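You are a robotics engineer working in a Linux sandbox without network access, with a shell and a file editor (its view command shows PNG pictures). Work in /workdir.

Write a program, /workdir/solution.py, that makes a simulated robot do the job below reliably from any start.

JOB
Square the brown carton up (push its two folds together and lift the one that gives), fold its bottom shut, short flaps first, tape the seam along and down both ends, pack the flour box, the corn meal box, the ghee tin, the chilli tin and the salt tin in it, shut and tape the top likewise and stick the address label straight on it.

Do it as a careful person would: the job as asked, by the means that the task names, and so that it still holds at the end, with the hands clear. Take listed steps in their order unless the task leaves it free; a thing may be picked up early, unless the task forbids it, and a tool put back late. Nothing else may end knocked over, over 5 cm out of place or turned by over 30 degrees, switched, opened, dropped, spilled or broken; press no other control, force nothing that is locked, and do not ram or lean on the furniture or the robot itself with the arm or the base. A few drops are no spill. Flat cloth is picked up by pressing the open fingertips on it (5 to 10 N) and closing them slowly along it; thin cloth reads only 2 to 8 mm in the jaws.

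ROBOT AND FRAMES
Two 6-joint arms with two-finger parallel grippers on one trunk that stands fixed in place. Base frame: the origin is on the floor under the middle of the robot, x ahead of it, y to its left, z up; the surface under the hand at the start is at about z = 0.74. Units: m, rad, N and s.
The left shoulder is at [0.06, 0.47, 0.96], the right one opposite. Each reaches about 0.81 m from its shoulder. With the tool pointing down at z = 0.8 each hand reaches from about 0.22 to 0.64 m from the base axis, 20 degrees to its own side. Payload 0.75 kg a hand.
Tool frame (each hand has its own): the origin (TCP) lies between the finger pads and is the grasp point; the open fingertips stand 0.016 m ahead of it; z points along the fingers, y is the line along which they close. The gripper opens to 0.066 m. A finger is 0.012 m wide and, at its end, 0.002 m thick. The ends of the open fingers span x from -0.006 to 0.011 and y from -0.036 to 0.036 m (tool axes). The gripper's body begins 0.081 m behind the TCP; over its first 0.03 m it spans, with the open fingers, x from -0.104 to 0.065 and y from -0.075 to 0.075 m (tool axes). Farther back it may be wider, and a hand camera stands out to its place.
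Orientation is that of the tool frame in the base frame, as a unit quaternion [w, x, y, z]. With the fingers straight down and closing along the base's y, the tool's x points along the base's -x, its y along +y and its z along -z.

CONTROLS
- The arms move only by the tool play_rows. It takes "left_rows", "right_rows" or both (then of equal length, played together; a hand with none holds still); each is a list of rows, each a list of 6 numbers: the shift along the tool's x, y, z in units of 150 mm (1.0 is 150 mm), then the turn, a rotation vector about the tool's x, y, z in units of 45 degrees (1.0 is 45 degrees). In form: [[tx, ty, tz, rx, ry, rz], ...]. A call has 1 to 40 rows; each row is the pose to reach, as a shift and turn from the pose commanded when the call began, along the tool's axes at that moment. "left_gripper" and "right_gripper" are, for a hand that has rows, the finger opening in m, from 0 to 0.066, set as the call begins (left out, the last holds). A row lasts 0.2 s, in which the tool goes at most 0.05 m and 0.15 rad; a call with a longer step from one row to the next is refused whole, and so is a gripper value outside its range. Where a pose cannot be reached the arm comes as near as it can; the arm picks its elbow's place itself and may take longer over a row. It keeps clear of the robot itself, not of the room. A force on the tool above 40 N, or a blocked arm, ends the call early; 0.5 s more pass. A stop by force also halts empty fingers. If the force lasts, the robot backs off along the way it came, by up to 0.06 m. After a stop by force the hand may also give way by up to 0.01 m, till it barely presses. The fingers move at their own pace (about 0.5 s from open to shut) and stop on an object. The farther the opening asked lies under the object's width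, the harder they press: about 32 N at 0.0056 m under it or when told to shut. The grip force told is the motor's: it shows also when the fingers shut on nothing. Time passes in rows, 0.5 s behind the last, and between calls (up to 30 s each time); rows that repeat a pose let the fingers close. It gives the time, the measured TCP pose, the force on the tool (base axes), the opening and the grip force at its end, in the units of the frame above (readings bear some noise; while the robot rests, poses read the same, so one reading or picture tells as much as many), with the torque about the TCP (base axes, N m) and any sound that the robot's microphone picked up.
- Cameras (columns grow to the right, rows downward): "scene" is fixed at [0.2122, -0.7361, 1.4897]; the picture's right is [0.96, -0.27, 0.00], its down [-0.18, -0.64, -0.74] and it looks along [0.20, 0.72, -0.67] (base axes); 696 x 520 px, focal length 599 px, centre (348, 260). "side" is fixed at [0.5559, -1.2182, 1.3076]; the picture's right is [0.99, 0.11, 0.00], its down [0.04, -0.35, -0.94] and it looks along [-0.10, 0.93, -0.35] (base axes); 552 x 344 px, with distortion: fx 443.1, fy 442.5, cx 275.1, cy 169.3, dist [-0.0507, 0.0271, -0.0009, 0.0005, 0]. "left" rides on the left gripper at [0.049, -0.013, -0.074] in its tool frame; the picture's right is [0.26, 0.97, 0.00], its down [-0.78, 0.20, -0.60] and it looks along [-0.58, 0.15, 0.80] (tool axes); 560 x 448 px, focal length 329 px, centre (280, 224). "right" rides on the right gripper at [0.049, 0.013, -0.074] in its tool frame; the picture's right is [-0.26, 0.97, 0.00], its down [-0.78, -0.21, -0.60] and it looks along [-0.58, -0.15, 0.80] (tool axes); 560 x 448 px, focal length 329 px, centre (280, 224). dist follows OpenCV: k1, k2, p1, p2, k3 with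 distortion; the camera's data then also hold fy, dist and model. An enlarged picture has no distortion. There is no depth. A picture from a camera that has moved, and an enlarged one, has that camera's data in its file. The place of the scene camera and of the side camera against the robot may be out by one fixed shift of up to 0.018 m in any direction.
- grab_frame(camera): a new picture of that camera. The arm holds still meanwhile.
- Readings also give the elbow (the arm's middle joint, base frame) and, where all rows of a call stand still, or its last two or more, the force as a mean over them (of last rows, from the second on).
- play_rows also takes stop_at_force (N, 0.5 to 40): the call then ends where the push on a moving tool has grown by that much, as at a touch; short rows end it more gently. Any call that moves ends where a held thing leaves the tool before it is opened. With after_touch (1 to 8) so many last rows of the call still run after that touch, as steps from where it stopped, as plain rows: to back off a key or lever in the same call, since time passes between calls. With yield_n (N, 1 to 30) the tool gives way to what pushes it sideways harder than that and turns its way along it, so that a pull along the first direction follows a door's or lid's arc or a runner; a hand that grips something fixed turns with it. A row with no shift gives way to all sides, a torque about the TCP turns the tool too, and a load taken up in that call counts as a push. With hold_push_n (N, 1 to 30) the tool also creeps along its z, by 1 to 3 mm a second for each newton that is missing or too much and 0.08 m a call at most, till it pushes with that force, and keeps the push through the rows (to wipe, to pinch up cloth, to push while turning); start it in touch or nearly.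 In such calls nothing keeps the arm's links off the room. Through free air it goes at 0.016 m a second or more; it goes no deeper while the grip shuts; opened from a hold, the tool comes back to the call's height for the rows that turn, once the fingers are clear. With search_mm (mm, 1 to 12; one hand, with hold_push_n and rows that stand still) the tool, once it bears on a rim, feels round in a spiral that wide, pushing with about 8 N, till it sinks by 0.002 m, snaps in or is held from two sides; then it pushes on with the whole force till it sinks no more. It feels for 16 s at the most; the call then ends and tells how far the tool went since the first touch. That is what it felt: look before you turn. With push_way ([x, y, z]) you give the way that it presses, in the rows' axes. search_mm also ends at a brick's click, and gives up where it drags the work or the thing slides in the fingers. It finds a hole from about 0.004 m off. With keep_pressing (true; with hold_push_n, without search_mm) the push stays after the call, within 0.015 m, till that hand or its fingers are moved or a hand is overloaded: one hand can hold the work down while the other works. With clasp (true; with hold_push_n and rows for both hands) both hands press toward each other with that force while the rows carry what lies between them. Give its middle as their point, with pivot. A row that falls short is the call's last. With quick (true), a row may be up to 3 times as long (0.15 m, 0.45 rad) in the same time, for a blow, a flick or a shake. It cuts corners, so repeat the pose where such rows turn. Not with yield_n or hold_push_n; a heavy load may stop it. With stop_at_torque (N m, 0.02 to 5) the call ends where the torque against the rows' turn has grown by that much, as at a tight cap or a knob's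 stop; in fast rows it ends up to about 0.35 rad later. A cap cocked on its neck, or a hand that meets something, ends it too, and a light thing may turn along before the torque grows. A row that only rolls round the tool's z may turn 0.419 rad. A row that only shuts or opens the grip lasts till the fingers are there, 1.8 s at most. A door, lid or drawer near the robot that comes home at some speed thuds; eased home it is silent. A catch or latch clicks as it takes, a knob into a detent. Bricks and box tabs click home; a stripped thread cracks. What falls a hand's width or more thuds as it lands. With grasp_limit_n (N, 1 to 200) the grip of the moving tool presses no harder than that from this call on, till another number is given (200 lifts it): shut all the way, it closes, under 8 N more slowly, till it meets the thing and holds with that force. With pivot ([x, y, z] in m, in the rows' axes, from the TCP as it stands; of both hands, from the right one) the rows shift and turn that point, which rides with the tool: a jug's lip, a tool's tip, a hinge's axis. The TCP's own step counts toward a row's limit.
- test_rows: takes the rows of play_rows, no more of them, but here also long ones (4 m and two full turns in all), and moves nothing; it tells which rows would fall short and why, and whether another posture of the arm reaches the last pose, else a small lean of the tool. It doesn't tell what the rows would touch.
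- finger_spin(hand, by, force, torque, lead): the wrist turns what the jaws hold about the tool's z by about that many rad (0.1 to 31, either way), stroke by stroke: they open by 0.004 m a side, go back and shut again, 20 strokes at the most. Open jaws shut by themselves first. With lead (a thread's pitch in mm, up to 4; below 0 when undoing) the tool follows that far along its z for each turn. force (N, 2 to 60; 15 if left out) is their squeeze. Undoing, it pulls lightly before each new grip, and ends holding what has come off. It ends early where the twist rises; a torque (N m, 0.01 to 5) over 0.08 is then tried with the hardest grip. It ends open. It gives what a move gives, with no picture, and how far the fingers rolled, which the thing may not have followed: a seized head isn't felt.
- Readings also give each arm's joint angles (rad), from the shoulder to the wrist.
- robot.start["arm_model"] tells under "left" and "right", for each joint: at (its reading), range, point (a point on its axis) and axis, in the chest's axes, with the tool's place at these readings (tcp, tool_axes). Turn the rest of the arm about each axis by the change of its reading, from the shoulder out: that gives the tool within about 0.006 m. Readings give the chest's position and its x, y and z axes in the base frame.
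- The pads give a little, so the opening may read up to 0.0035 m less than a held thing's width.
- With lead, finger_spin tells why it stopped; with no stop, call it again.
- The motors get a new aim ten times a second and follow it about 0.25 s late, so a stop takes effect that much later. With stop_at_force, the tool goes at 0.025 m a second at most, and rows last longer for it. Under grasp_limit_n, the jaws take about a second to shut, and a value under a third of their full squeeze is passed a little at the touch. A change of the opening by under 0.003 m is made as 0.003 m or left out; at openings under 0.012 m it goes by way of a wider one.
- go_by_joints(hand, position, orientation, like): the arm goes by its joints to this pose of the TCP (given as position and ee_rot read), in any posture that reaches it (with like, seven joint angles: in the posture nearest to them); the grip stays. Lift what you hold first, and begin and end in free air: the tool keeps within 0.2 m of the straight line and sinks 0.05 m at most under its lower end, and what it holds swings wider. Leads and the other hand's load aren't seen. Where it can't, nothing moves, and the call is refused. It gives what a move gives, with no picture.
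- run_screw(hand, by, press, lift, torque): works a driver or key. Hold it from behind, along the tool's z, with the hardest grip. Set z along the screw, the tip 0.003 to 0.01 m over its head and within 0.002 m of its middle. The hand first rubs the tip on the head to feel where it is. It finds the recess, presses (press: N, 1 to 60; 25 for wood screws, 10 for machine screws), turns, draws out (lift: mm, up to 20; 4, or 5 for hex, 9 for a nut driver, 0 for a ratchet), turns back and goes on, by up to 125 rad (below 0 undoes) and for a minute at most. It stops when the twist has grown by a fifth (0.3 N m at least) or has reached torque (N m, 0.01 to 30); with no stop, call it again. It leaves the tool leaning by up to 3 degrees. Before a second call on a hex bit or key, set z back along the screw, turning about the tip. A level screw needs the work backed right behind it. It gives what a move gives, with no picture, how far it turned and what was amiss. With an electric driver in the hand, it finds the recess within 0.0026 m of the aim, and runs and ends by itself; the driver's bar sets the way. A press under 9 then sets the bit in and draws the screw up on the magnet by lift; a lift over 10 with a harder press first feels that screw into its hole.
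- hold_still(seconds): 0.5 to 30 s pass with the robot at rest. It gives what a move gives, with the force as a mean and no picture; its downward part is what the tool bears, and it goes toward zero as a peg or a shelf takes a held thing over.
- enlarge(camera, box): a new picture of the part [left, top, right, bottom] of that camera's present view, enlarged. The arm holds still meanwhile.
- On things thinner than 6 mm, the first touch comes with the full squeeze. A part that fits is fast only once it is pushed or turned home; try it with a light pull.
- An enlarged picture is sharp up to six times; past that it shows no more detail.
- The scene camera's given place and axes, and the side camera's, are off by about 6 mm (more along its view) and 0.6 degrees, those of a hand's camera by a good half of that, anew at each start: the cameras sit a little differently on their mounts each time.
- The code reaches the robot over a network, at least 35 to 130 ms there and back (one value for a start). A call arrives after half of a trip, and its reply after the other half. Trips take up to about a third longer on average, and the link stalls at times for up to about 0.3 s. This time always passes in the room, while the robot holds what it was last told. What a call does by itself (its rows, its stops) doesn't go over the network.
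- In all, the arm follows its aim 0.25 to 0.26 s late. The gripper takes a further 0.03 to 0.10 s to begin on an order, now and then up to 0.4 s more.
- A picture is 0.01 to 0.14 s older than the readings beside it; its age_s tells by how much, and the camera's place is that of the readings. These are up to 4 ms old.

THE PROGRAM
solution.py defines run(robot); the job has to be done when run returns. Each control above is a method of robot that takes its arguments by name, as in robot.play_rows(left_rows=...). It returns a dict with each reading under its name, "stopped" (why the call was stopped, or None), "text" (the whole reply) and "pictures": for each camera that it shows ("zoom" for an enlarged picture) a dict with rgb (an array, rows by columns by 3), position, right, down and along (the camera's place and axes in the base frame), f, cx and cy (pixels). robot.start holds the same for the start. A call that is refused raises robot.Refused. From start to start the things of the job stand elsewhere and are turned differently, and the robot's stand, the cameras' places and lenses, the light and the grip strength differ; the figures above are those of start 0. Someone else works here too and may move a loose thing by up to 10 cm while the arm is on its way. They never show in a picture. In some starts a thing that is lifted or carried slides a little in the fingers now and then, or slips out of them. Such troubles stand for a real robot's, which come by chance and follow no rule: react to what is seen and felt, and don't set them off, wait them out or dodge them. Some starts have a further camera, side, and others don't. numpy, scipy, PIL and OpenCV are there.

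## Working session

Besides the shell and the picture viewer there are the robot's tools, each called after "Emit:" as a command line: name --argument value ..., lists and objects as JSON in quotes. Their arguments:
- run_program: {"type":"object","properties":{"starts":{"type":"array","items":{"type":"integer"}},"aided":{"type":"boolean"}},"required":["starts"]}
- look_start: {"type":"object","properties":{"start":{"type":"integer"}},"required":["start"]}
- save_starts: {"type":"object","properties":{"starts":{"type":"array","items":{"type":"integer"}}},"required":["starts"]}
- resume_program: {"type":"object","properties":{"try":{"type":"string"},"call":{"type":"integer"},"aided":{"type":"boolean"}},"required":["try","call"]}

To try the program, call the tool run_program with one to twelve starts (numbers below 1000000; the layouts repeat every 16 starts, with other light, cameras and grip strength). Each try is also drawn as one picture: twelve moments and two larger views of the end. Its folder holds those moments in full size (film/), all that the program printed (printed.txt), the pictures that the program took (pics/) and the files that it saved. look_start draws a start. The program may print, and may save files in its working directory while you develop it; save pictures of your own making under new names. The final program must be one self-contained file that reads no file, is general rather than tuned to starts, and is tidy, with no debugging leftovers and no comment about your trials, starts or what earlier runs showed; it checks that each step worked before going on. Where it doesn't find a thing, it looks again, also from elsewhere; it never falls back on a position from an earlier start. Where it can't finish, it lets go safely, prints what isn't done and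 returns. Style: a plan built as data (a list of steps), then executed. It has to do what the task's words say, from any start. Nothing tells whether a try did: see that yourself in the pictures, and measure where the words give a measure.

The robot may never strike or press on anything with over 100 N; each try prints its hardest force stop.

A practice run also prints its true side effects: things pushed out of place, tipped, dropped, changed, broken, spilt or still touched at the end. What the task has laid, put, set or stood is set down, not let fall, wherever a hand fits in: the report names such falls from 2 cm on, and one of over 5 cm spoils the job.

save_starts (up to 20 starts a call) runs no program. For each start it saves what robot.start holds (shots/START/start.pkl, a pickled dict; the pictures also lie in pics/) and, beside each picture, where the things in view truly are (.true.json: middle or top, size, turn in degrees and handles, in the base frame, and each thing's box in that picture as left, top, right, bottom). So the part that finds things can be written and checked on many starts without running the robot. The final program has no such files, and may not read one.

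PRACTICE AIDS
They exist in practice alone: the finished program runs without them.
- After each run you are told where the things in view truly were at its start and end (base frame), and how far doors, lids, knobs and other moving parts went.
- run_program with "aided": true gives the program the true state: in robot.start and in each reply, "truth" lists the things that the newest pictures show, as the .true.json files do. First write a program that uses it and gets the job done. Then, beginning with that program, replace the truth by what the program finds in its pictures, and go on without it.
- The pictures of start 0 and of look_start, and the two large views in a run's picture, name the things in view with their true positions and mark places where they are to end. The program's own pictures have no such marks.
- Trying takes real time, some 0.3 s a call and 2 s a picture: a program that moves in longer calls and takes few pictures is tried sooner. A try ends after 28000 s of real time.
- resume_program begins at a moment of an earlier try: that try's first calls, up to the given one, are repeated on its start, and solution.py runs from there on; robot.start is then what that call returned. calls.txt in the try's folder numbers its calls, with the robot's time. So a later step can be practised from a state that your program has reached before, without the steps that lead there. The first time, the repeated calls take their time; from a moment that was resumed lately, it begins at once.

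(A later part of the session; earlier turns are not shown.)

```bash
cd /workdir/dev; cat dbg.py; cat s1.py; cat s2.py; cat s3.py
```

```text
# ---------------------------------------------------------------- development aids
import builtins, traceback, pickle, json, time
np.set_printoptions(precision=4, suppress=True, linewidth=200)
_logf = []
def print(*a, **k):
    if not _logf: _logf.append(open("log.txt", "w"))
    builtins.print(*a, file=_logf[0], flush=True)
def mm(v):
    return np.round(np.asarray(v) * 1000).astype(int).tolist()
def truth(b):
    return {t["name"]: t for t in b.last.get("truth", [])}
def state(b, tag=""):
    T = truth(b); out = []
    for n, t in T.items():
        if n == "brown carton": out.append(f"C{mm(t['centre'])} y{t['yaw']:.0f} t{t['tilt']}")
        elif "carton" in n and "now" in t:
            w = n.split()[2:]
            if w[0] == "back" and w[1] == "wall": continue
            out.append((w[0][0].upper() + ("" if w[1] == "wall" else w[1][0])) + f"={t['now']:.0f}")
        elif "tape" in n and "gun" not in n: out.append(str(t))
    print("   ", tag, " ".join(sorted(out)))
    return T
def wall(b):
    T = truth(b); w = [T[n]["now"] for n in ("brown carton left wall", "brown carton right wall") if n in T]
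    return w[0] if w else None
def brief(b, tag="", arms="LR"):
    s = tag
    for a in [getattr(b, c) for c in arms]:
        s += f" {a.name[0].upper()} tip={mm(a.tips)} lag={mm(a.lag)} F={np.round(a.force).astype(int).tolist()} g={a.gap*1000:.1f}"
    print(s.replace(", ", ","), b.last.get("stopped") or "")
    for k in b.last:
        if k not in ("stopped","text","clock","truth","pictures","chest position","chest axes","arm_model","heard") and not k.startswith(("left_","right_","stop")) and "joints allow" not in k and "times" not in k:
            print("  NOTE", k, b.last[k])
def ok(a, Ts, q=None):
    q = a.q if q is None else q
    bad = []
    for i, T in enumerate([Ts] if isinstance(Ts, np.ndarray) else Ts):
        q, e = a.ik(T, q)
        if e > 1e-3: bad.append((i, round(e, 3)))
    if bad: print("UNREACH", a.name, bad, np.round(q, 2))
    return q
FIXED = {}
def dproj(P, p):
    d = np.asarray(p) - P["position"]
    return np.stack([P["cx"] + P["f"] * (d @ P["right"]) / (d @ P["along"]), P["cy"] + P["f"] * (d @ P["down"]) / (d @ P["along"])], -1)
def snap(b, cam, p=None, r=0.2):
    if p is None: return b.robot.grab_frame(camera=cam)["pictures"][cam]
    if cam not in FIXED:
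        FIXED[cam] = b.robot.start.get("pictures", {}).get(cam) or b.robot.grab_frame(camera=cam)["pictures"][cam]
    P = FIXED[cam]
    u = dproj(P, p); k = P["f"] * r / ((np.asarray(p) - P["position"]) @ P["along"])
    H, W = P["rgb"].shape[:2]
    return b.robot.enlarge(camera=cam, box=[int(v) for v in (max(0,u[0] - k * W / H), max(0,u[1] - k), min(W,u[0] + k * W / H), min(H,u[1] + k))])["pictures"]["zoom"]
def both(b, p, r=0.2):
    snap(b, "scene", p, r); snap(b, "side", p, r)
def sync(b):
    for a in b.arms: b.swing(a, a.T.copy())
def tframe(b):
    c = truth(b)["brown carton"]; o = np.array(c["centre"]); o[2] = TABLE
    ex = heading(rad(c["yaw"]))
    return o, ex, np.cross(UP, ex)
def run(robot):
    if "arm_model" not in robot.start:
        robot.start["arm_model"] = ARM_MODEL
    b = Bot(robot)
    b.memo = {}
    import glob
    if globals().get("RESUME"):
        f = open(glob.glob(f"/workdir/runs/{RESUME:03d}_*/states.pkl")[0], "rb"); S = []
        while True:
            try: S.append(pickle.load(f))
            except EOFError: break
        c, arms, b.memo = min(S, key=lambda s: abs(s[0] - robot.start["clock"]))
        print("resumed at", c, robot.start["clock"])
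        for a, d in zip(b.arms, arms): a.__dict__.update(d); a.read(robot.start)
    out = open("states.pkl", "wb")
    def keep(fn):
        def g(*a, **k):
            r = fn(*a, **k)
            pickle.dump((b.last["clock"], [x.__dict__ for x in b.arms], b.memo), out); out.flush()
            return r
        return g
    b.move, b.swing = keep(b.move), keep(b.swing)
    took = b.took
    def took2(r):
        if r.get("heard"): print("      heard", r["heard"], r["clock"])
        if r.get("stopped"): print("      STOPPED", r["stopped"][:90], r["clock"])
        return took(r)
    b.took = took2
    try:
        main(b)
    except Exception:
        print(traceback.format_exc()); builtins.print("EXC", traceback.format_exc()[-300:])
ARM_MODEL = {'left': {'at': [0.33563, -0.41207, 0.0, 1.99997, -0.00122, 1.56748, 0.33441], 'range': [[-3.05433, 3.05433], [-1.81514, 1.22173], [0.0, 0.0], [0.03491, 3.10669], [-3.05433, 3.05433], [-1.8326, 2.19911], [-3.05433, 3.05433]], 'point': [[0.06, 0.47, -0.048], [0.06, 0.47, 0.0], [0.06, 0.47, 0.0], [-0.0019, 0.4916, 0.2987], [0.1869, 0.4257, 0.2953], [0.2813, 0.3928, 0.2936], [0.28, 0.3934, 0.1889]], 'axis': [[0.0, 0.0, -1.0], [0.3294, 0.9442, 0.0], [0.0, 0.0, 0.0], [0.3294, 0.9442, 0.0], [-0.9441, 0.3293, 0.0172], [0.3294, 0.9442, 0.0012], [0.0128, -0.0057, 0.9999]], 'slides': [False, False, False, False, False, False, False], 'tcp': [0.2788, 0.3939, 0.0939], 'tool_axes': [[-0.9999, 0.0005, 0.012], [0.0006, 1.0, 0.0057], [-0.012, 0.0057, -0.9999]]}, 'right': {'at': [1.16867, 0.96377, 0.0, 0.3927, 0.00157, 1.80415, 1.16501], 'range': [[-3.05433, 3.05433], [-1.81514, 1.22173], [0.0, 0.0], [0.03491, 3.10669], [-3.05433, 3.05433], [-1.8326, 2.19911], [-3.05433, 3.05433]], 'point': [[0.06, -0.47, -0.0481], [0.06, -0.47, 0.0], [0.06, -0.47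, 0.0], [0.1697, -0.212, 0.1222], [0.2462, -0.0322, 0.1647], [0.2845, 0.0578, 0.186], [0.2836, 0.056, 0.0813]], 'axis': [[0.0, 0.0, 1.0], [-0.9202, 0.3914, 0.0], [0.0, 0.0, 0.0], [-0.9202, 0.3914, 0.0], [0.3825, 0.8992, 0.2126], [-0.9203, 0.3911, 0.0015], [-0.0088, -0.0169, -0.9998]], 'slides': [False, False, False, False, False, False, False], 'tcp': [0.2828, 0.0544, -0.0137], 'tool_axes': [[-1.0, -0.003, 0.0081], [-0.0032, 0.9999, -0.0169], [-0.008, -0.0169, -0.9998]]}}
CAM = {"left": pose([0.049, -0.013, -0.074], axes([-0.58, 0.15, 0.80], x=[0.26, 0.97, 0])),
       "right": pose([0.049, 0.013, -0.074], axes([-0.58, -0.15, 0.80], x=[-0.26, 0.97, 0]))}
def look_pose(name, eye, target, down):
    z = unit(np.array(target, float) - eye)
    return pose(eye, axes(z, y=down)) @ inv(CAM[name])

def rep(b, tag, o):
    L, R = b.L, b.R
    c = truth(b).get("brown carton")
    print(tag, "th", wall(b), "C", c and (mm(c["centre"]), c["yaw"], c["tilt"]), "tips", mm(L.tips - o), mm(R.tips - o), "lag", mm(L.lag), mm(R.lag), "F", round(np.linalg.norm(L.force)), round(np.linalg.norm(R.force)), b.last["stopped"] or "")

def open_up(b):
    o, ex, ey = tframe(b); L, R = b.L, b.R
    left = lambda d, z=0.003, t=14: tip(o + (-0.110 + d) * ex + z * UP, axes(slant(t, ex), x=-ex))
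    right = lambda d, z=0.003, t=24: tip(o + (0.260 - d) * ex + z * UP, axes(slant(t, -ex), x=ex))
    b.move({L: [left(-0.012, 0.09), left(-0.012, 0.04)], R: [right(-0.012, 0.09), right(-0.012, 0.04)]}, grips={L: 0.04, R: 0.04})
    b.move({L: left(-0.012), R: right(-0.012)}, step=0.015)
    b.move({L: left(0), R: right(0)}, pushes={L: 5 * ex, R: -5 * ex - 2 * UP}, step=0.008)
    z = 0.012
    for f in (9, 11, 13, 15, 18):
        d = (o + 0.26 * ex - R.tips) @ ex
        z += np.clip(0.024 - (R.tips[2] - TABLE), 0, 0.012)
        b.move({L: left(0), R: right(d, z)}, pushes={L: f * ex, R: -f * ex}, step=0.008); rep(b, f"f{f}", o)
        if wall(b) > 6: break
    else:
        return False
    adv = lambda th: 0.15 * (1 - math.cos(rad(min(th, 90)))) * np.interp(th, [25, 60], [0, 1]) * 0.95
    arc = lambda th: right(0.15 * (1 - math.cos(rad(th))) + 0.002 - adv(th), 0.15 * math.sin(rad(th)) - np.interp(th, [25, 90], [0.004, 0.020]), np.interp(th, [25, 70], [24, 36]))
    for ths, f in (([25], 10), ([35, 45], 5), ([58, 70, 80, 92], 4)):
        b.move({L: [left(adv(th), np.interp(th, [25, 35, 88], [0.004, 0.008, 0.016]), np.interp(th, [35, 88], [14, 48])) for th in ths], R: [arc(th) for th in ths]}, pushes={L: f * ex, R: -f * ex}, step=0.01); rep(b, f"to{ths[-1]}", o)
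    w = 0.05
    def straddle(p, u, t):
        """lower fingertip at p, the other one along u from it"""
        u = unit(u); z = slant(t, -ex)
        return tip(p + w / 2 * u, axes(z - u * (z @ u), y=u))
    def corner(th):
        a = rad(th); d = math.cos(a) * ex + math.sin(a) * UP
        E = o + (0.105 + adv(90)) * ex + 0.0036 * UP + 0.15 * d + 0.0036 * (math.sin(a) * ex + UP) + 0.004 * UP
        t = np.interp(th, [100, 150], [36, 15])
        u = math.sin(rad(t)) * UP - math.cos(rad(t)) * ex
        return straddle(E - w * math.sin(rad(t)) / math.sin(a) * d, u, t), d
    p = at(R.aim, [0, 0, TIP]) + 0.02 * ey
    print("y axis", R.aim[:3, 1], ey)
    sgn = np.sign(R.aim[:3, 1] @ -ey)
    fix = (lambda T: T) if sgn > 0 else (lambda T: T @ pose([0, 0, 0], rotm(UP, math.pi)))
    b.move({R: [fix(straddle(p, u, 36)) for u in (-ey + 0.3 * UP + 0.05 * ex, -ey + 1.0 * UP, -0.5 * ey + 0.75 * UP - 0.5 * ex, 0.68 * UP - 0.75 * ex)]}, grips={R: w}, pushes={R: -4 * ex}, step=0.008, turn=0.08); rep(b, "rolled", o)
    o2 = o + 0.02 * ey
    cor = lambda th: shifted(fix(corner(th)[0]), 0.02 * ey)
    b.move({R: cor(94)}, pushes={R: -4 * ex - 8 * UP}, rest=1); rep(b, "press", o)
    b.move({L: [shifted(L.aim, -0.03 * ex + 0.04 * UP), shifted(L.aim, -0.14 * ex + 0.2 * UP)]}); rep(b, "left off", o)
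    if wall(b) < 80: return False
    top = 137
    b.move({R: [cor(th) for th in np.linspace(94, top, 6)]}, pushes={R: -3 * corner(top)[1] - 4 * UP}, step=0.008); rep(b, f"top{top}", o)
    b.took(b.robot.hold_still(seconds=8))
    b.move({R: [cor(th) for th in np.linspace(top, 94, 6)]}, pushes={R: -3 * UP}, step=0.008); rep(b, "back", o)
    b.move({R: [shifted(R.aim, 0.04 * ex + 0.012 * UP), shifted(R.aim, 0.07 * ex + 0.07 * UP)]}, step=0.012); rep(b, "free", o)
    return True

def clasp_turn(b, c, u, goal, goal_u, angle, lift, swing=-25, spot=(0, 0.02), tilt=32):
    """c: middle between the short walls; u: level axis toward the left wall; turn about u by angle"""
    L, R = b.L, b.R
    def hands(C, d):
        out = {}
        for arm in b.arms:
            s = arm.side
            T = tip([0, s * (0.112 + d), 0], axes(slant(90 - tilt, -s * Y), x=-UP))
            out[arm] = C @ shifted(swung(T, np.zeros(3), Y, rad(swing)), [spot[0], 0, spot[1]])
        return out
    def frame(p, v, a):
        return pose(p, np.column_stack([np.cross(v, UP), v, UP]) @ rotm(Y, a))
    C0 = frame(c, u, 0)
    path = [frame(c + (goal - c) * s + (lift - (c + (goal - c) * s)[2]) * k * UP, unit(u + (goal_u - u) * s), angle * s) for s, k in ((0, 0.5), (0.15, 0.85), (0.35, 1), (0.6, 1), (0.85, 1), (1, 0.7), (1, 0))]
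    far = hands(C0, 0.035)
    for arm in b.arms: b.ready(arm, [shifted(far[arm], 0.12 * UP), far[arm]] + [hands(C, 0)[arm] for C in path])
    b.move(far, grips={L: 0.042, R: 0.042}); rep(b, "beside", c)
    P = {L: -6 * u, R: 6 * u}
    b.move(hands(C0, 0.0), pushes=P, step=0.01); rep(b, "clasp", c)
    b.move({arm: [hands(C, 0.0)[arm] for C in path[:4]] for arm in b.arms}, pushes=P, step=0.015, turn=0.08); rep(b, "half", c)
    both(b, c + 0.08 * UP, 0.25)
    P = {L: -6 * goal_u, R: 6 * goal_u}
    b.move({arm: [hands(C, 0.0)[arm] for C in path[4:]] for arm in b.arms}, pushes=P, step=0.012, turn=0.08); rep(b, "down", c)
    b.move(hands(path[-1], 0.015), step=0.006); rep(b, "loose", c)
    far = hands(path[-1], 0.05)
    b.move({arm: [far[arm], shifted(far[arm], 0.08 * UP + arm.side * 0.03 * goal_u)] for arm in b.arms}); rep(b, "off", c)

def true_box(b):
    t = truth(b)["brown carton inside"]
    return np.array([t["top"][0], t["top"][1], TABLE]), rad(t["yaw"])
def box_frame(b, near):
    c, yaw = true_box(b)
    return level(c, near + wrap(yaw - near, math.pi))
def carry(b, B, goal, rim):
    """B: x along the seam; the left hand takes the long flap on its -y side"""
    L = b.L
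    H = tip([0, -0.077, rim + 0.077 - 0.03], axes(slant(35, -X), y=-Y))
    path = [shifted(blend(B, goal, s), 0.012 * UP) @ H for s in (0, 0.25, 0.5, 0.75, 1)]
    over = shifted(B @ H, 0.06 * UP)
    b.ready(L, [over, B @ H] + path)
    b.move({L: B @ H}, grips={L: 0.05}, step=0.02)
    b.move({}, grips={L: 0}, rest=3); brief(b, "pinch", "L"); state(b)
    b.move({L: path}, step=0.02); brief(b, "carried", "L"); state(b)
    b.move({L: goal @ H}, step=0.01)
    b.move({}, grips={L: 0.03}, rest=2)
    b.move({L: shifted(goal @ H, 0.06 * UP)}); state(b, "set")
def fold_long(b, B, rim):
    def flap(arm, a, r, t, off=0.005):
        s = -arm.side; a = rad(a)
        d = math.cos(a) * UP - s * math.sin(a) * Y; n = math.sin(a) * UP + s * math.cos(a) * Y
        return B @ tip(rim * UP + s * 0.075 * Y + r * d + off * n, axes(slant(t, -s * Y), x=s * Y))
    R_ = lambda a: np.interp(a, [0, 30, 90], [0.064, 0.064, 0.05])
    for arm in b.arms: b.ready(arm, [shifted(flap(arm, 0, 0.06, 50, 0.035), 0.05 * UP)] + [flap(arm, a, R_(a), 50) for a in (0, 45, 90)])
    b.move({arm: flap(arm, 0, 0.064, 50, 0.03) for arm in b.arms}, grips={b.L: 0.05, b.R: 0.05})
    f = {arm: 0.0 for arm in b.arms}
    for a, more in ((0, 1), (8, 4), (16, 1), (25, 0), (35, 0), (48, 0), (62, 0), (76, 0), (90, 0)):
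        n = {arm: B[:3, :3] @ (arm.side * math.cos(rad(a)) * Y - math.sin(rad(a)) * UP) for arm in b.arms}
        b.move({arm: flap(arm, a, R_(a), 50) for arm in b.arms}, pushes={arm: (f[arm] + more) * n[arm] for arm in b.arms}, step=0.012)
        for arm in b.arms: f[arm] = np.clip(f[arm] + more + 0.8 * (arm.lag @ n[arm]) / arm.give(n[arm]), 0, 14)
        brief(b, f"{a} f={f[b.L]:.1f} {f[b.R]:.1f}"); state(b)
    b.move({}, pushes={arm: -8 * UP for arm in b.arms}, rest=3); brief(b); state(b, "90")
    both(b, at(B, rim * UP), 0.18)
    b.move({arm: [flap(arm, 60, 0.05, 50), flap(arm, 30, 0.06, 50, 0.02), shifted(flap(arm, 0, 0.06, 50, 0.035), 0.05 * UP)] for arm in b.arms}, step=0.02); state(b, "off")
ROLLER = np.array([0.141, -0.050, 0.0])
def gun_at(B, s, z, phi):
    phi = rad(phi)
    x = -math.cos(phi) * UP - math.sin(phi) * X
    y = -math.cos(phi) * X + math.sin(phi) * UP
    R = np.column_stack([x, y, np.cross(x, y)])
    return B @ pose(np.array([s, 0, z]) - R @ ROLLER, R)
def grip_on_gun(be, x):
    return tip([x, -0.0167, -0.026], axes(slant(be, X), y=-Y))
def gun_in_hand(b, H):
    T = truth(b).get("red tape gun")
    if T is None: print("   gun unseen"); return
    G = b.R.T @ inv(H)
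    d = G[:3, :3].T @ (np.array(T["centre"]) - G[:3, 3]); e = G[:3, :3].T @ (np.array(T["handles"][0]) - at(G, [-0.0937, -0.0167, 0]))
    print("   gun off: centre", mm(d), "handle", mm(e), "tilt", T["tilt"], "expected", round(deg(math.acos(G[2, 2]))), "gap", b.R.gap)
def take_gun(b, G, then):
    R = b.R
    T = G @ grip_on_gun(30, -0.040)
    b.ready(R, [shifted(T, 0.2 * UP), backed(T, 0.05), T])
    b.move({R: backed(T, 0.05)}, grips={R: 0.05}); b.move({R: T}, step=0.01); brief(b, "at", "R")
    b.move({}, grips={R: 0}, rest=5); brief(b, "shut", "R"); gun_in_hand(b, grip_on_gun(30, -0.040))
    true_grip(b)
    hold_gun(R, grip_on_gun(46, -0.038))
    b.move({R: shifted(T, 0.28 * UP)}); brief(b, "lift", "R"); true_grip(b)
    print("room", R.room(R.q_aim, then))

def true_grip(b):
    """tool pose in the gun's frame, from the truth"""
    T = truth(b)["red tape gun"]; Ti = inv(b.R.T)
    c, h = at(Ti, T["centre"]), at(Ti, T["handles"][0])
    d = unit(c - h); y = -Y
    x = unit(d - y * (d @ y)); lean = math.asin(d @ y) - math.atan2(0.0167, 0.0937)
    R = np.column_stack([x, y, np.cross(x, y)]) @ rotm(UP, lean)
    H = inv(pose(c, R))
    print("   grip: tips", mm(at(H, [0, 0, TIP])), "beta", round(deg(math.asin(H[0, 2])), 1), "lean", round(deg(lean), 1), "gap", b.R.gap)
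    return H

def hold_gun(R, H):
    R.hold(4.0, at(inv(H), [0.025, 0, -0.004]), at(inv(H), ROLLER))
def frames(b, tag):
    T = truth(b); c = T.get("brown carton"); i = T.get("brown carton inside")
    print(tag, c and (mm(c["centre"]), c["yaw"], c["tilt"]), i and (mm(i["top"]), i["yaw"]), "L", mm(b.L.lag), "R", mm(b.R.lag), "gap", b.L.gap, b.R.gap)
def state(b, tag=""):
    T = truth(b); out = []
    for n, t in T.items():
        if n == "brown carton": out.append(f"C{mm(t['centre'])} y{t['yaw']:.0f} t{t['tilt']}")
        elif "top flap" in n: out.append(n.split()[2][0].upper() + f"t={t['now']:.0f}")
    print("   ", tag, " ".join(sorted(out)))
def splay(b, B, rim, upto):
    def flap(arm, a, r, t, off=0.004):
        s = -arm.side; a = rad(a)
        d = math.cos(a) * UP + s * math.sin(a) * Y; n = math.sin(a) * UP - s * math.cos(a) * Y
        return B @ tip(rim * UP + s * 0.075 * Y + r * d + off * n, axes(slant(t, -s * Y), x=s * Y))
    t = 38
    off = lambda a: 0.004 + max(0, 0.017 * math.tan(rad(t - a)))
    for arm in b.arms: b.ready(arm, [shifted(flap(arm, 0, 0.06, t, 0.03), 0.06 * UP)] + [flap(arm, a, 0.06, t) for a in (0, 45, 90)])
    b.move({arm: flap(arm, 0, 0.06, t, 0.028) for arm in b.arms}, grips={b.L: 0.05, b.R: 0.05})
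    f = {arm: 0.0 for arm in b.arms}
    for a, more in ((0, 1), (8, 3), (16, 1), (25, 0), (35, 0), (48, 0), (62, 0), (76, 0), (90, 0), (105, 0)):
        if a > upto: break
        n = {arm: B[:3, :3] @ (-arm.side * math.cos(rad(max(a, t))) * Y - math.sin(rad(max(a, t))) * UP) for arm in b.arms}
        b.move({arm: flap(arm, a, 0.06, t, off(a)) for arm in b.arms}, pushes={arm: (f[arm] + more) * n[arm] for arm in b.arms}, step=0.012)
        for arm in b.arms: f[arm] = np.clip(f[arm] + more + 0.8 * (arm.lag @ n[arm]) / arm.give(n[arm]), 0, 14)
        print(f"{a} f={f[b.L]:.1f} {f[b.R]:.1f}", mm(b.L.lag), mm(b.R.lag)); state(b)
    both(b, at(B, rim * UP), 0.2)
    b.move({arm: [flap(arm, 60, 0.06, t), flap(arm, 30, 0.06, t, 0.02), shifted(flap(arm, 20, 0.06, t, 0.02), 0.08 * UP)] for arm in b.arms}, step=0.02); state(b, "off")
def follow(b, stages, pose_of, normal_of, most=14):
    f = {arm: 0.0 for arm in b.arms}
    for a, more in stages:
        n = {arm: normal_of(arm, a) for arm in b.arms}
        b.move({arm: pose_of(arm, a) for arm in b.arms}, pushes={arm: (f[arm] + more) * n[arm] for arm in b.arms}, step=0.012)
        if b.last["stopped"]: break
        for arm in b.arms: f[arm] = np.clip(f[arm] + more + 0.8 * (arm.lag @ n[arm]) / arm.give(n[arm]), 0, most)
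        print(f"{a} f={f[b.L]:.1f} {f[b.R]:.1f}", mm(b.L.lag), mm(b.R.lag), end=""); state(b)
def short_top(b, B, rim, upto):
    def flap(arm, a, off=0.005):
        s = arm.side; r = np.interp(a, [0, 90], [0.062, 0.045]); t = rad(a)
        d = math.cos(t) * UP - s * math.sin(t) * X; n = math.sin(t) * UP + s * math.cos(t) * X
        z = slant(np.interp(a, [0, 120], [30, 15]), -X) if s > 0 else unit(slant(20, -Y) + 0.1 * X)
        return B @ tip(rim * UP + s * 0.105 * X + r * d + off * n - 0.01 * Y, axes(z, x=Y if s < 0 else -Y))
    normal = lambda arm, a: B[:3, :3] @ (-arm.side * math.cos(rad(a)) * X - math.sin(rad(a)) * UP)
    for arm in b.arms: b.ready(arm, [shifted(flap(arm, 0, 0.03), 0.06 * UP)] + [flap(arm, a) for a in (0, 45, 90, 125)])
    b.move({arm: flap(arm, 0, 0.025) for arm in b.arms}, grips={b.L: 0, b.R: 0})
    follow(b, [(a, m) for a, m in ((0, 1), (8, 3), (16, 1), (25, 0), (35, 0), (48, 0), (62, 0), (76, 0), (90, 0), (102, 0), (114, 0), (125, 0)) if a <= upto], flap, normal)
    both(b, at(B, rim * UP), 0.2)
    b.move({arm: [flap(arm, 80), flap(arm, 50, 0.015), shifted(flap(arm, 40, 0.02), 0.08 * UP)] for arm in b.arms}, step=0.02); state(b, "off")
def long_top(b, B, rim):
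    def flap(arm, a, off=0.005):
        s = -arm.side; t = rad(a); r = np.interp(a, [30, 90], [0.062, 0.05])
        lean = np.interp(a, [-12, 20, 70], [0, 20, 28])
        if a > 0:
            p = rim * UP + s * 0.075 * Y + r * (math.cos(t) * UP - s * math.sin(t) * Y) + off * (math.sin(t) * UP + s * math.cos(t) * Y)
        else:
            p = (rim + 0.077 * math.cos(t) - 0.016) * UP + s * (0.075 - 0.077 * math.sin(t) + off + 0.003) * Y
        return B @ tip(p - s * 0.032 * X, axes(slant(lean, -s * Y), x=s * Y))
    normal = lambda arm, a: B[:3, :3] @ (arm.side * math.cos(rad(max(a, 0))) * Y - math.sin(rad(max(a, 0))) * UP)
    for arm in b.arms: b.ready(arm, [shifted(flap(arm, -50, 0.025), 0.06 * UP)] + [flap(arm, a) for a in (-50, 0, 45, 90)])
    b.move({arm: flap(arm, -50, 0.025) for arm in b.arms}, grips={b.L: 0.066, b.R: 0.066})
    follow(b, ((-50, 0), (-36, 1), (-22, 1), (-8, 1), (4, 0), (16, 0), (28, 0), (40, 0), (52, 0), (64, 0), (77, 0), (90, 0), (90, 0)), flap, normal)
    both(b, at(B, rim * UP), 0.18)
    b.move({arm: [flap(arm, 60), flap(arm, 30, 0.02), shifted(flap(arm, 20, 0.035), 0.05 * UP)] for arm in b.arms}, step=0.02); state(b, "off")
def true_box(b):
    T = truth(b); g = lambda n: T.get("brown carton" + n)
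    if g(""): yaw = rad(g("")["yaw"])
    else:
        a = next(g(n)["axis"] for n in (" back top flap", " front top flap", " back bottom flap", " front bottom flap") if g(n)); yaw = math.atan2(a[1], a[0])
    for p, q in ((" left wall", " right wall"), ("", " back wall")):
        if g(p) and g(q):
            c = (np.array(g(p)["centre"]) + g(q)["centre"]) / 2; c[2] = TABLE
            return c, yaw
    for p, q in ((" left top flap", " right top flap"), (" front top flap", " back top flap"), (" left bottom flap", " right bottom flap"), (" front bottom flap", " back bottom flap")):
        if g(p) and g(q):
            c = (np.array(g(p)["pivot"]) + g(q)["pivot"]) / 2; c[2] = TABLE
            return c, yaw
    t = g(" inside"); return np.array([t["top"][0], t["top"][1], TABLE]), yaw
```

```bash
cd /workdir/dev; for f in e12 e13 e14 e17 e18 e19 e21 e22 e23; do echo "#### $f"; cat $f.py; done; cat mk.sh off.py lg; ls /workdir/runs | tail -5
```

```text
#### e12
def box(b):
    T = truth(b); l = np.array(T["brown carton left wall"]["centre"]); r = np.array(T["brown carton right wall"]["centre"])
    c = (l + r) / 2; u = l - r; u[2] = 0
    return c, unit(u)
def main(b):
    sync(b); L, R = b.L, b.R
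    b.took(b.robot.hold_still(seconds=0.5))
    c, u = box(b); print(c, u)
    hz = 0.866 + 0.0465
    def flap(arm, a, r, t, off=0.006):
        s = arm.side; a = rad(a)
        d = math.cos(a) * UP - s * math.sin(a) * u; n = math.sin(a) * UP + s * math.cos(a) * u
        H = np.array([c[0], c[1], hz]) + s * 0.105 * u
        return tip(H + r * d + off * n, axes(slant(t, -s * u), y=u))
    for arm in b.arms: b.ready(arm, [shifted(flap(arm, 0, 0.06, 35, 0.03), 0.05 * UP), flap(arm, 0, 0.06, 35), flap(arm, 130, 0.035, 15)])
    b.move({arm: flap(arm, 0, 0.06, 35, 0.03) for arm in b.arms}, grips={L: 0, R: 0}); state(b, "beside")
    for aa in ([0, 20, 40], [60, 75, 90], [105, 120], [135]):
        b.move({arm: [flap(arm, a, np.interp(a, [0, 90, 130], [0.06, 0.05, 0.04]), np.interp(a, [0, 60, 120], [35, 30, 15])) for a in aa] for arm in b.arms}, step=0.01); brief(b); state(b, str(aa[-1]))
    both(b, c + 0.08 * UP, 0.2)
    b.took(b.robot.hold_still(seconds=8)); state(b, "held")
    b.move({arm: [flap(arm, 90, 0.04, 15), flap(arm, 90, 0.04, 15, 0.10)] for arm in b.arms}, step=0.015); state(b, "off")
    for t in (2, 10, 20):
        b.took(b.robot.hold_still(seconds=t)); state(b, f"+{t}")
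    both(b, c + 0.08 * UP, 0.2)
#### e13
def box(b):
    T = truth(b); l = np.array(T["brown carton left wall"]["centre"]); r = np.array(T["brown carton right wall"]["centre"])
    c = (l + r) / 2; u = l - r; u[2] = 0
    return c, unit(u)
def main(b):
    sync(b); L, R = b.L, b.R
    b.took(b.robot.hold_still(seconds=0.5))
    c, u = box(b); print(c, u)
    hz = 0.866 + 0.0465
    def flap(arm, a, r, t, off=0.004):
        s = arm.side; a = rad(a)
        d = math.cos(a) * UP - s * math.sin(a) * u; n = math.sin(a) * UP + s * math.cos(a) * u
        H = np.array([c[0], c[1], hz]) + s * 0.105 * u
        return tip(H + r * d + off * n, axes(slant(t, -s * u), y=u))
    for top, hold in ((150, 10), (150, 30), (165, 30)):
        b.move({arm: [flap(arm, a, np.interp(a, [90, 130], [0.045, 0.04]), np.interp(a, [90, 130], [15, 8])) for a in (70, 90, 110, 130, top)] for arm in b.arms}, pushes={arm: 2 * arm.side * u - 2 * UP for arm in b.arms}, step=0.01); brief(b); state(b, f"at {top}")
        b.took(b.robot.hold_still(seconds=hold)); state(b, f"held {hold}")
        b.move({arm: [flap(arm, 120, 0.04, 10), flap(arm, 90, 0.04, 15), flap(arm, 90, 0.04, 15, 0.04)] for arm in b.arms}, step=0.015); state(b, "off")
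    b.move({arm: flap(arm, 90, 0.04, 15, 0.12) for arm in b.arms})
    both(b, c + 0.08 * UP, 0.2)
#### e14
def main(b):
    sync(b); L, R = b.L, b.R
    b.took(b.robot.hold_still(seconds=0.5))
    rim = 0.9165 - TABLE
    b.move({R: tip([0.30, -0.28, 1.05], axes(-UP, y=Y))})
    carry(b, box_frame(b, rad(90)), level([0.355, 0.012, TABLE], rad(153)), rim)
    B = box_frame(b, rad(148)); print(B[:3, 3], deg(math.atan2(B[1, 0], B[0, 0])))
    fold_long(b, B, rim)
    B = box_frame(b, rad(148)); print(B[:3, 3], deg(math.atan2(B[1, 0], B[0, 0])))
    H = grip_on_gun(46, -0.038)
    then = [gun_at(B, -0.15, rim + 0.03, 15) @ H, gun_at(B, -0.14, rim - 0.05, 5) @ H, gun_at(B, -0.12, rim + 0.012, 15) @ H, gun_at(B, 0.12, rim + 0.012, 30) @ H, gun_at(B, 0.12, rim - 0.05, 55) @ H]
    take_gun(b, level([0.506, -0.183, 0.769], rad(-1)), then)
    b.move({R: then[0]}); brief(b, "hang", "R"); true_grip(b)
    press = lambda z: B @ tip([0.035, 0, rim + z], axes(slant(20, -X), x=X))
    b.ready(L, [press(0.08), press(0)])
    b.move({L: press(0.06)}, grips={L: 0.066})
    b.move({L: press(0.015)}, pushes={L: -8 * UP}, step=0.01); brief(b, "press", "L"); state(b)
    b.move({L: press(0.015)}, grips={L: 0.035}, pushes={L: -8 * UP}, rest=1); brief(b, "press", "L"); state(b)
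    b.move({L: press(0.006)}, pushes={L: -18 * UP}, step=0.01, rest=1); brief(b, "press", "L"); state(b)
    both(b, at(B, (rim + 0.05) * UP), 0.25)
#### e17
def main(b):
    L, R = b.L, b.R
    b.swing(R, R.T.copy())
    b.took(b.robot.hold_still(seconds=0.5))
    B = box_frame(b, rad(148)); lead = B[:3, 0]; top = 0.1788; rim = 0.9165 - TABLE
    press = lambda z, s=0.035: B @ tip([s, 0, rim + z], axes(slant(20, -X), x=X))
    L.rebase(press(0.006)); L.cmd = L.advance(press(0.006), -18 * UP)
    H = true_grip(b); hold_gun(R, H); b.memo.update(B=B, H=H)
    def go(pts, push, tag, **k):
        b.move({R: [gun_at(B, s, top + z, phi) @ H for s, z, phi in pts]}, pushes={R: push}, step=k.pop("step", 0.008), **k)
        h = true_grip(b); roll = at(inv(B), at(R.T @ inv(h), ROLLER)) - top * UP
        brief(b, f"{tag} t={b.last['clock']} roller={mm(roll)}", "R")
    look = lambda s, z: snap(b, "side", at(B, [s, 0, top + z]), 0.09)
    p = 2
    go([(-0.145, 0.0, 8), (-0.135, -0.06, p)], 0 * UP, "beside", step=0.02)
    go([(-0.125, -0.06, p)], 4 * lead, f"wall")
    go([(-0.125, -0.004, 5)], 4 * lead + 2 * UP, "edge")
    go([(-0.125, 0.01, 8), (-0.118, 0.022, 12)], 1 * lead + 3 * UP, "edge")
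    go([(-0.105, 0.022, 12), (-0.095, 0.016, 12)], 1 * lead - 3 * UP, "top")
    go([(-0.05, 0.016, 12)], 2 * lead - 7 * UP, "top"); state(b)
    b.move({L: press(0.012)}, rest=1); state(b, "0N"); brief(b)
    b.move({L: [press(0.03, 0.06), press(0.07, 0.12), shifted(press(0.08, 0.12), -0.16 * B[:3, 1])]}); state(b, "off"); brief(b)
    side = lambda z, s=0.0: B @ tip([s, -0.055, top + z], axes(slant(50, Y), x=-Y))
    go([(0.03, 0.016, 18), (0.09, 0.016, 28)], 2 * lead - 7 * UP, "top"); state(b)
    b.ready(L, [shifted(side(0.04), -0.04 * B[:3, 1]), side(0)])
    b.move({L: side(0.004)}, grips={L: 0.05}, pushes={L: -14 * UP}, step=0.01); state(b, "side"); brief(b)
    both(b, at(B, top * UP), 0.2)
    go([(0.108, 0.014, 35), (0.119, 0.008, 45)], -4 * UP, "edge")
    go([(0.124, -0.004, 55)], -2 * UP - 3 * lead, "edge"); state(b); look(0.11, 0)
    go([(0.124, -0.03, 58)], -2 * UP - 4 * lead, "wall"); state(b); look(0.11, 0)
    go([(0.124, -0.06, 58)], -2 * UP - 4 * lead, "wall"); state(b); look(0.11, 0)
    for phi in (52, 46, 40, 34, 28):
        go([(0.124, -0.06, phi)], -2 * UP - 3 * lead, f"cut {phi}"); state(b)
        if "snap" in b.last.get("heard", ""): break
    look(0.11, 0)
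    go([(0.15, -0.05, phi), (0.16, 0.04, 30)], 0 * UP, f"away"); state(b); look(0.11, 0)
    snap(b, "scene", at(B, top * UP), 0.15)
#### e18
RESUME = 46
def main(b):
    L, R = b.L, b.R
    B, H = b.memo["B"], b.memo["H"]; lead = B[:3, 0]; top = 0.1788; rim = 0.9165 - TABLE
    def go(pts, push, tag, **k):
        b.move({R: [gun_at(B, s, top + z, phi) @ H for s, z, phi in pts]}, pushes={R: push}, step=k.pop("step", 0.008), **k)
        h = true_grip(b); roll = at(inv(B), at(R.T @ inv(h), ROLLER)) - top * UP
        brief(b, f"{tag} t={b.last['clock']} roller={mm(roll)}", "R")
    look = lambda s, z: snap(b, "side", at(B, [s, 0, top + z]), 0.09)
    side = lambda z, s=0.0: B @ tip([s, -0.05, top + z], axes(slant(48, Y), x=-Y))
    b.ready(L, [shifted(side(0.05), -0.04 * B[:3, 1]), side(0)])
    b.move({L: side(0.025)}, grips={L: 0.05})
    b.move({L: side(0.004)}, grips={L: 0.05}, pushes={L: -14 * UP}, step=0.01); state(b, "side"); brief(b)
    for s, phi in ((0.0, 16), (0.03, 20), (0.06, 24), (0.09, 28)):
        go([(s, 0.016, phi)], -7 * UP, "top"); state(b)
    go([(0.108, 0.014, 35), (0.119, 0.008, 45)], -4 * UP, "edge"); state(b)
    go([(0.124, -0.004, 55)], -2 * UP - 3 * lead, "edge"); state(b)
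    go([(0.124, -0.03, 58)], -2 * UP - 4 * lead, "wall"); state(b)
    go([(0.124, -0.06, 58)], -2 * UP - 4 * lead, "wall"); state(b); look(0.11, 0)
    for phi in (50, 42, 34, 26):
        go([(0.124, -0.06, phi)], -2 * UP - 3 * lead, f"cut {phi}"); state(b)
        if "snap" in b.last.get("heard", ""): break
    look(0.11, 0)
    for p in [(0.135, -0.06, 26), (0.145, -0.06, 26), (0.145, -0.04, 26), (0.145, -0.02, 26), (0.145, 0.04, 20)]: go([p], 0 * UP, f"away")
    b.move({R: shifted(R.aim, [0.1, -0.3, 0.0])})
    b.move({L: [side(0.04), shifted(side(0.08), 0.1 * Y)]})
    T = look_pose("left", at(B, [0.28, -0.03, top + 0.1]), at(B, [0.11, 0, top - 0.03]), -UP)
    b.ready(L, [T]); snap(b, "left"); snap(b, "scene", at(B, top * UP), 0.15)
#### e19
RESUME = 48
def main(b):
    L, R = b.L, b.R
    B, H = b.memo["B"], b.memo["H"]; lead = B[:3, 0]; top = 0.1788; rim = 0.9165 - TABLE
    def go(pts, push, tag, **k):
        b.move({R: [gun_at(B, s, top + z, phi) @ H for s, z, phi in pts]}, pushes={R: push}, step=k.pop("step", 0.008), **k)
        h = true_grip(b); roll = at(inv(B), at(R.T @ inv(h), ROLLER)) - top * UP
        brief(b, f"{tag} t={b.last['clock']} roller={mm(roll)}", "R")
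    look = lambda s, z: snap(b, "side", at(B, [s, 0, top + z]), 0.06)
    side = lambda z, s=0.0: B @ tip([s, -0.05, top + z], axes(slant(48, Y), x=-Y))
    print("give", R.give(lead), R.give(UP))
    go([(0.10, 0.016, 32)], -7 * UP, "lean")
    go([(0.115, 0.014, 40), (0.128, 0.010, 48)], -3.5 * UP, "edge")
    go([(0.126, -0.004, 58)], -1 * UP - 2 * lead, "edge")
    go([(0.120, -0.006, 58)], -1 * UP - 6 * lead, "edge"); state(b); look(0.11, 0)
    for z in (-0.02, -0.035, -0.05, -0.065):
        go([(0.120, z, 58)], -1 * UP - 6 * lead, "wall"); state(b)
    look(0.11, -0.03)
    for phi in (50, 42, 36, 30, 24):
        go([(0.120, -0.065, phi)], -1 * UP - 6 * lead, f"cut {phi}"); state(b)
        if "snap" in b.last.get("heard", ""): break
    look(0.11, -0.03)
    for p in [(0.145, -0.06, 26), (0.145, -0.02, 26), (0.145, 0.04, 20)]: go([p], 0 * UP, f"away")
    b.move({R: shifted(R.aim, [0.1, -0.3, 0.0])}); brief(b)
    b.move({L: [side(0.04), shifted(side(0.08), 0.1 * Y)]})
    T = look_pose("left", at(B, [0.28, -0.03, top + 0.1]), at(B, [0.11, 0, top - 0.03]), -UP)
    b.ready(L, [T]); snap(b, "left"); snap(b, "scene", at(B, top * UP), 0.15)
#### e21
RESUME = 50
def frames(b, tag):
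    T = truth(b); c = T.get("brown carton"); i = T.get("brown carton inside")
    print(tag, c and (mm(c["centre"]), c["yaw"], c["tilt"]), i and (mm(i["top"]), i["yaw"]), "L", mm(b.L.lag), "R", mm(b.R.lag), "gap", b.L.gap, b.R.gap)
def main(b):
    L, R = b.L, b.R
    B, H = b.memo["B"], b.memo["H"]; lead = B[:3, 0]; top = 0.1788
    side = lambda z, s=0.0: B @ tip([s, -0.05, top + z], axes(slant(48, Y), x=-Y))
    b.move({L: side(0.01)}); b.move({L: [side(0.05), shifted(side(0.08), 0.1 * Y)]})
    H = true_grip(b); hold_gun(R, H)
    G = level([0.506, -0.183, 0.769], rad(-1))
    b.move({R: [shifted(G @ H, 0.25 * UP - 0.03 * Y), shifted(G @ H, 0.04 * UP)]}); brief(b, "over", "R")
    b.move({R: shifted(G @ H, 0.002 * UP)}, step=0.008); brief(b, "down", "R"); print(truth(b).get("red tape gun"))
    R.hold(None); b.move({R: G @ H}, rest=1); print(truth(b).get("red tape gun"))
    b.move({}, grips={R: 0.045}, rest=2); print(truth(b).get("red tape gun"))
    b.move({R: [backed(R.aim, 0.06), shifted(backed(R.aim, 0.08), 0.15 * UP)]}); print(truth(b).get("red tape gun"))
    B = box_frame(b, rad(150))
    spot = np.array([0.035, 0, 0.145])
    def hands(C, d):
        return {arm: C @ shifted(swung(tip([0, -arm.side * (0.0786 + d), 0], axes(slant(87, arm.side * Y), x=-UP)), np.zeros(3), Y, rad(45)), spot) for arm in b.arms}
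    mid = np.array([0, 0, 0.1])
    def C(a, h): return B @ swung(pose(-mid + h * UP), h * UP, Y, -rad(a))
    path = [C(0, 0.1), C(0, 0.125), C(20, 0.15), C(45, 0.16), C(70, 0.15), C(90, 0.125), C(90, 0.1086)]
    far = hands(B, 0.035)
    for arm in b.arms: b.ready(arm, [shifted(far[arm], 0.10 * UP), far[arm]] + [hands(c, 0)[arm] for c in path])
    b.move(far, grips={L: 0.042, R: 0.042}); frames(b, "beside")
    P = {arm: arm.side * 6 * B[:3, 1] for arm in b.arms}
    b.move(hands(B, 0), pushes=P, step=0.01); frames(b, "clasp")
    b.move({arm: [hands(c, 0)[arm] for c in path[:4]] for arm in b.arms}, pushes=P, step=0.015, turn=0.08); frames(b, "half")
    both(b, at(B, 0.12 * UP), 0.25)
    b.move({arm: [hands(c, 0)[arm] for c in path[4:]] for arm in b.arms}, pushes=P, step=0.012, turn=0.08); frames(b, "down")
    b.move(hands(path[-1], 0.015), step=0.006); frames(b, "loose")
    far = hands(path[-1], 0.04)
    b.move({arm: [far[arm], shifted(far[arm], 0.17 * UP)] for arm in b.arms}); frames(b, "off")
    b.swing(R, R.park, R.q_park)
    both(b, at(B, 0.12 * UP), 0.25)
    E = path[-1]; print("expected inside", mm(at(E, [0, 0, 0.171])))
    # pinch the upper short flap: in the bottom-up frame it hangs at x=+0.105, z 0..0.077
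    Hh = tip([0.105, 0, 0.03], axes(UP * math.cos(rad(20)) + Y * math.sin(rad(20)), y=X))
    if (E @ Hh)[1, 0] > 0: Hh = Hh @ level([0, 0, 0], math.pi)
    goal = level([0.385, 0.0, TABLE], rad(150)) @ pose([0, 0, 0.1788], rotm(Y, math.pi))
    def between(s):
        M = blend(E @ pose(mid), goal @ pose(mid), s) @ pose(-mid)
        low = min(at(M, [x, 0, z])[2] for x in (-0.109, 0.109) for z in (0, 0.179))
        return shifted(M, (TABLE + 0.015 - low) * UP)
    path = [between(s) @ Hh for s in np.linspace(0, 1, 7)] + [goal @ Hh]
    b.ready(L, [backed(E @ Hh, 0.06), E @ Hh] + path)
    b.move({L: E @ Hh}, grips={L: 0.05}, step=0.015)
    b.move({}, grips={L: 0}, rest=3); frames(b, "pinch")
    b.move({L: path[:4]}, step=0.015, turn=0.08); frames(b, "half"); both(b, at(B, 0.12 * UP), 0.25)
    b.move({L: path[4:]}, step=0.012, turn=0.08); frames(b, "down")
    b.move({}, grips={L: 0.03}, rest=2)
    b.move({L: backed(L.aim, 0.07)}); frames(b, "set"); state(b); both(b, at(B, 0.12 * UP), 0.25)
#### e22
RESUME = 52
def frames(b, tag):
    T = truth(b); c = T.get("brown carton"); i = T.get("brown carton inside")
    print(tag, c and (mm(c["centre"]), c["yaw"], c["tilt"]), i and (mm(i["top"]), i["yaw"]), "L", mm(b.L.lag), "R", mm(b.R.lag), "gap", b.L.gap, b.R.gap)
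def state(b, tag=""):
    T = truth(b); out = []
    for n, t in T.items():
        if n == "brown carton": out.append(f"C{mm(t['centre'])} y{t['yaw']:.0f} t{t['tilt']}")
        elif "top flap" in n: out.append(n.split()[2][0].upper() + f"t={t['now']:.0f}")
    print("   ", tag, " ".join(sorted(out)))
def splay(b, B, rim, upto):
    def flap(arm, a, r, t, off=0.004):
        s = -arm.side; a = rad(a)
        d = math.cos(a) * UP + s * math.sin(a) * Y; n = math.sin(a) * UP - s * math.cos(a) * Y
        return B @ tip(rim * UP + s * 0.075 * Y + r * d + off * n, axes(slant(t, -s * Y), x=s * Y))
    t = 38
    off = lambda a: 0.004 + max(0, 0.017 * math.tan(rad(t - a)))
    for arm in b.arms: b.ready(arm, [shifted(flap(arm, 0, 0.06, t, 0.03), 0.06 * UP)] + [flap(arm, a, 0.06, t) for a in (0, 45, 90)])
    b.move({arm: flap(arm, 0, 0.06, t, 0.028) for arm in b.arms}, grips={b.L: 0.05, b.R: 0.05})
    f = {arm: 0.0 for arm in b.arms}
    for a, more in ((0, 1), (8, 3), (16, 1), (25, 0), (35, 0), (48, 0), (62, 0), (76, 0), (90, 0), (105, 0)):
        if a > upto: break
        n = {arm: B[:3, :3] @ (-arm.side * math.cos(rad(max(a, t))) * Y - math.sin(rad(max(a, t))) * UP) for arm in b.arms}
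        b.move({arm: flap(arm, a, 0.06, t, off(a)) for arm in b.arms}, pushes={arm: (f[arm] + more) * n[arm] for arm in b.arms}, step=0.012)
        for arm in b.arms: f[arm] = np.clip(f[arm] + more + 0.8 * (arm.lag @ n[arm]) / arm.give(n[arm]), 0, 14)
        print(f"{a} f={f[b.L]:.1f} {f[b.R]:.1f}", mm(b.L.lag), mm(b.R.lag)); state(b)
    both(b, at(B, rim * UP), 0.2)
    b.move({arm: [flap(arm, 60, 0.06, t), flap(arm, 30, 0.06, t, 0.02), shifted(flap(arm, 20, 0.06, t, 0.02), 0.08 * UP)] for arm in b.arms}, step=0.02); state(b, "off")
def main(b):
    L, R = b.L, b.R
    b.took(b.robot.hold_still(seconds=0.5))
    b.swing(L, L.park, L.q_park)
    mid = np.array([0, 0, 0.1])
    E = level([0.37, 0.01, TABLE], rad(150)) @ swung(pose(-mid + 0.1086 * UP), 0.1086 * UP, Y, -rad(90))
    E = shifted(E, np.array([0.326, 0.025, 0.955]) - at(E, [0.105, 0, 0.04]))
    Hh = tip([0.105, 0, 0.03], axes(UP * math.cos(rad(35)) - Y * math.sin(rad(35)), y=-X))
    goal = level([0.385, 0.01, TABLE], rad(150)) @ pose([0, 0, 0.1788], rotm(Y, math.pi))
    def between(s):
        M = blend(E @ pose(mid), goal @ pose(mid), s) @ pose(-mid)
        low = min(at(M, [x, 0, z])[2] for x in (-0.109, 0.109) for z in (0, 0.179))
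        return shifted(M, (TABLE + 0.02 - low) * UP)
    path = [between(s) @ Hh for s in np.linspace(0, 1, 7)] + [goal @ Hh]
    b.ready(R, [backed(E @ Hh, 0.07), E @ Hh] + path)
    b.move({R: E @ Hh}, grips={R: 0.05}, step=0.015)
    b.move({}, grips={R: 0}, rest=3); frames(b, "pinch")
    b.move({R: path[:4]}, step=0.015, turn=0.08); frames(b, "half"); both(b, at(goal, 0.06 * UP), 0.25)
    b.move({R: path[4:7]}, step=0.012, turn=0.08); frames(b, "over"); state(b)
    b.move({R: path[7]}, step=0.008, turn=0.08); frames(b, "down")
    b.move({}, grips={R: 0.03}, rest=2)
    b.move({R: backed(R.aim, 0.07)}); frames(b, "set"); state(b)
    for n, t in truth(b).items():
        if "carton" in n: print(t)
    B = box_frame(b, rad(150)); print(B[:3, 3])
    b.memo["B"] = B
    splay(b, B, 0.1025, 90)
    both(b, at(B, 0.1 * UP), 0.2)
#### e23
RESUME = 55
def main(b):
    b.took(b.robot.hold_still(seconds=0.5))
    B = box_frame(b, rad(150))
    long_top(b, B, 0.1025)
    both(b, at(B, 0.1 * UP), 0.2)
#!/bin/bash
cd /workdir/dev; cat "$@" > /workdir/solution.py; python3 -m py_compile /workdir/solution.py
import pickle
exec(open('/workdir/dev/core.py').read())
np.set_printoptions(precision=2, suppress=True, linewidth=200)
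st=pickle.load(open('/workdir/shots/8/start.pkl','rb'))
L,R=Arm('left',st),Arm('right',st)
def allik(a,T):
    out=[]
    for q3 in (-2.5,-1.2,0,1.2,2.5):
        for q4 in (-1,1):
            for q5 in (-2,0,2):
                q0=a.q.copy(); q0[2:]=1.3,q3,q4,q5
                q,e=a.ik(T,q0,80)
                if e<1e-3 and not any(np.abs(q-o).max()<0.05 for o in out): out.append(q)
    return out
#!/bin/bash
d=$(ls -d /workdir/runs/* | tail -${2:-1} | head -1); cut -c1-${1:-220} $d/log.txt
055_start8
056_start8
057_start8
058_start8
059_start8
```

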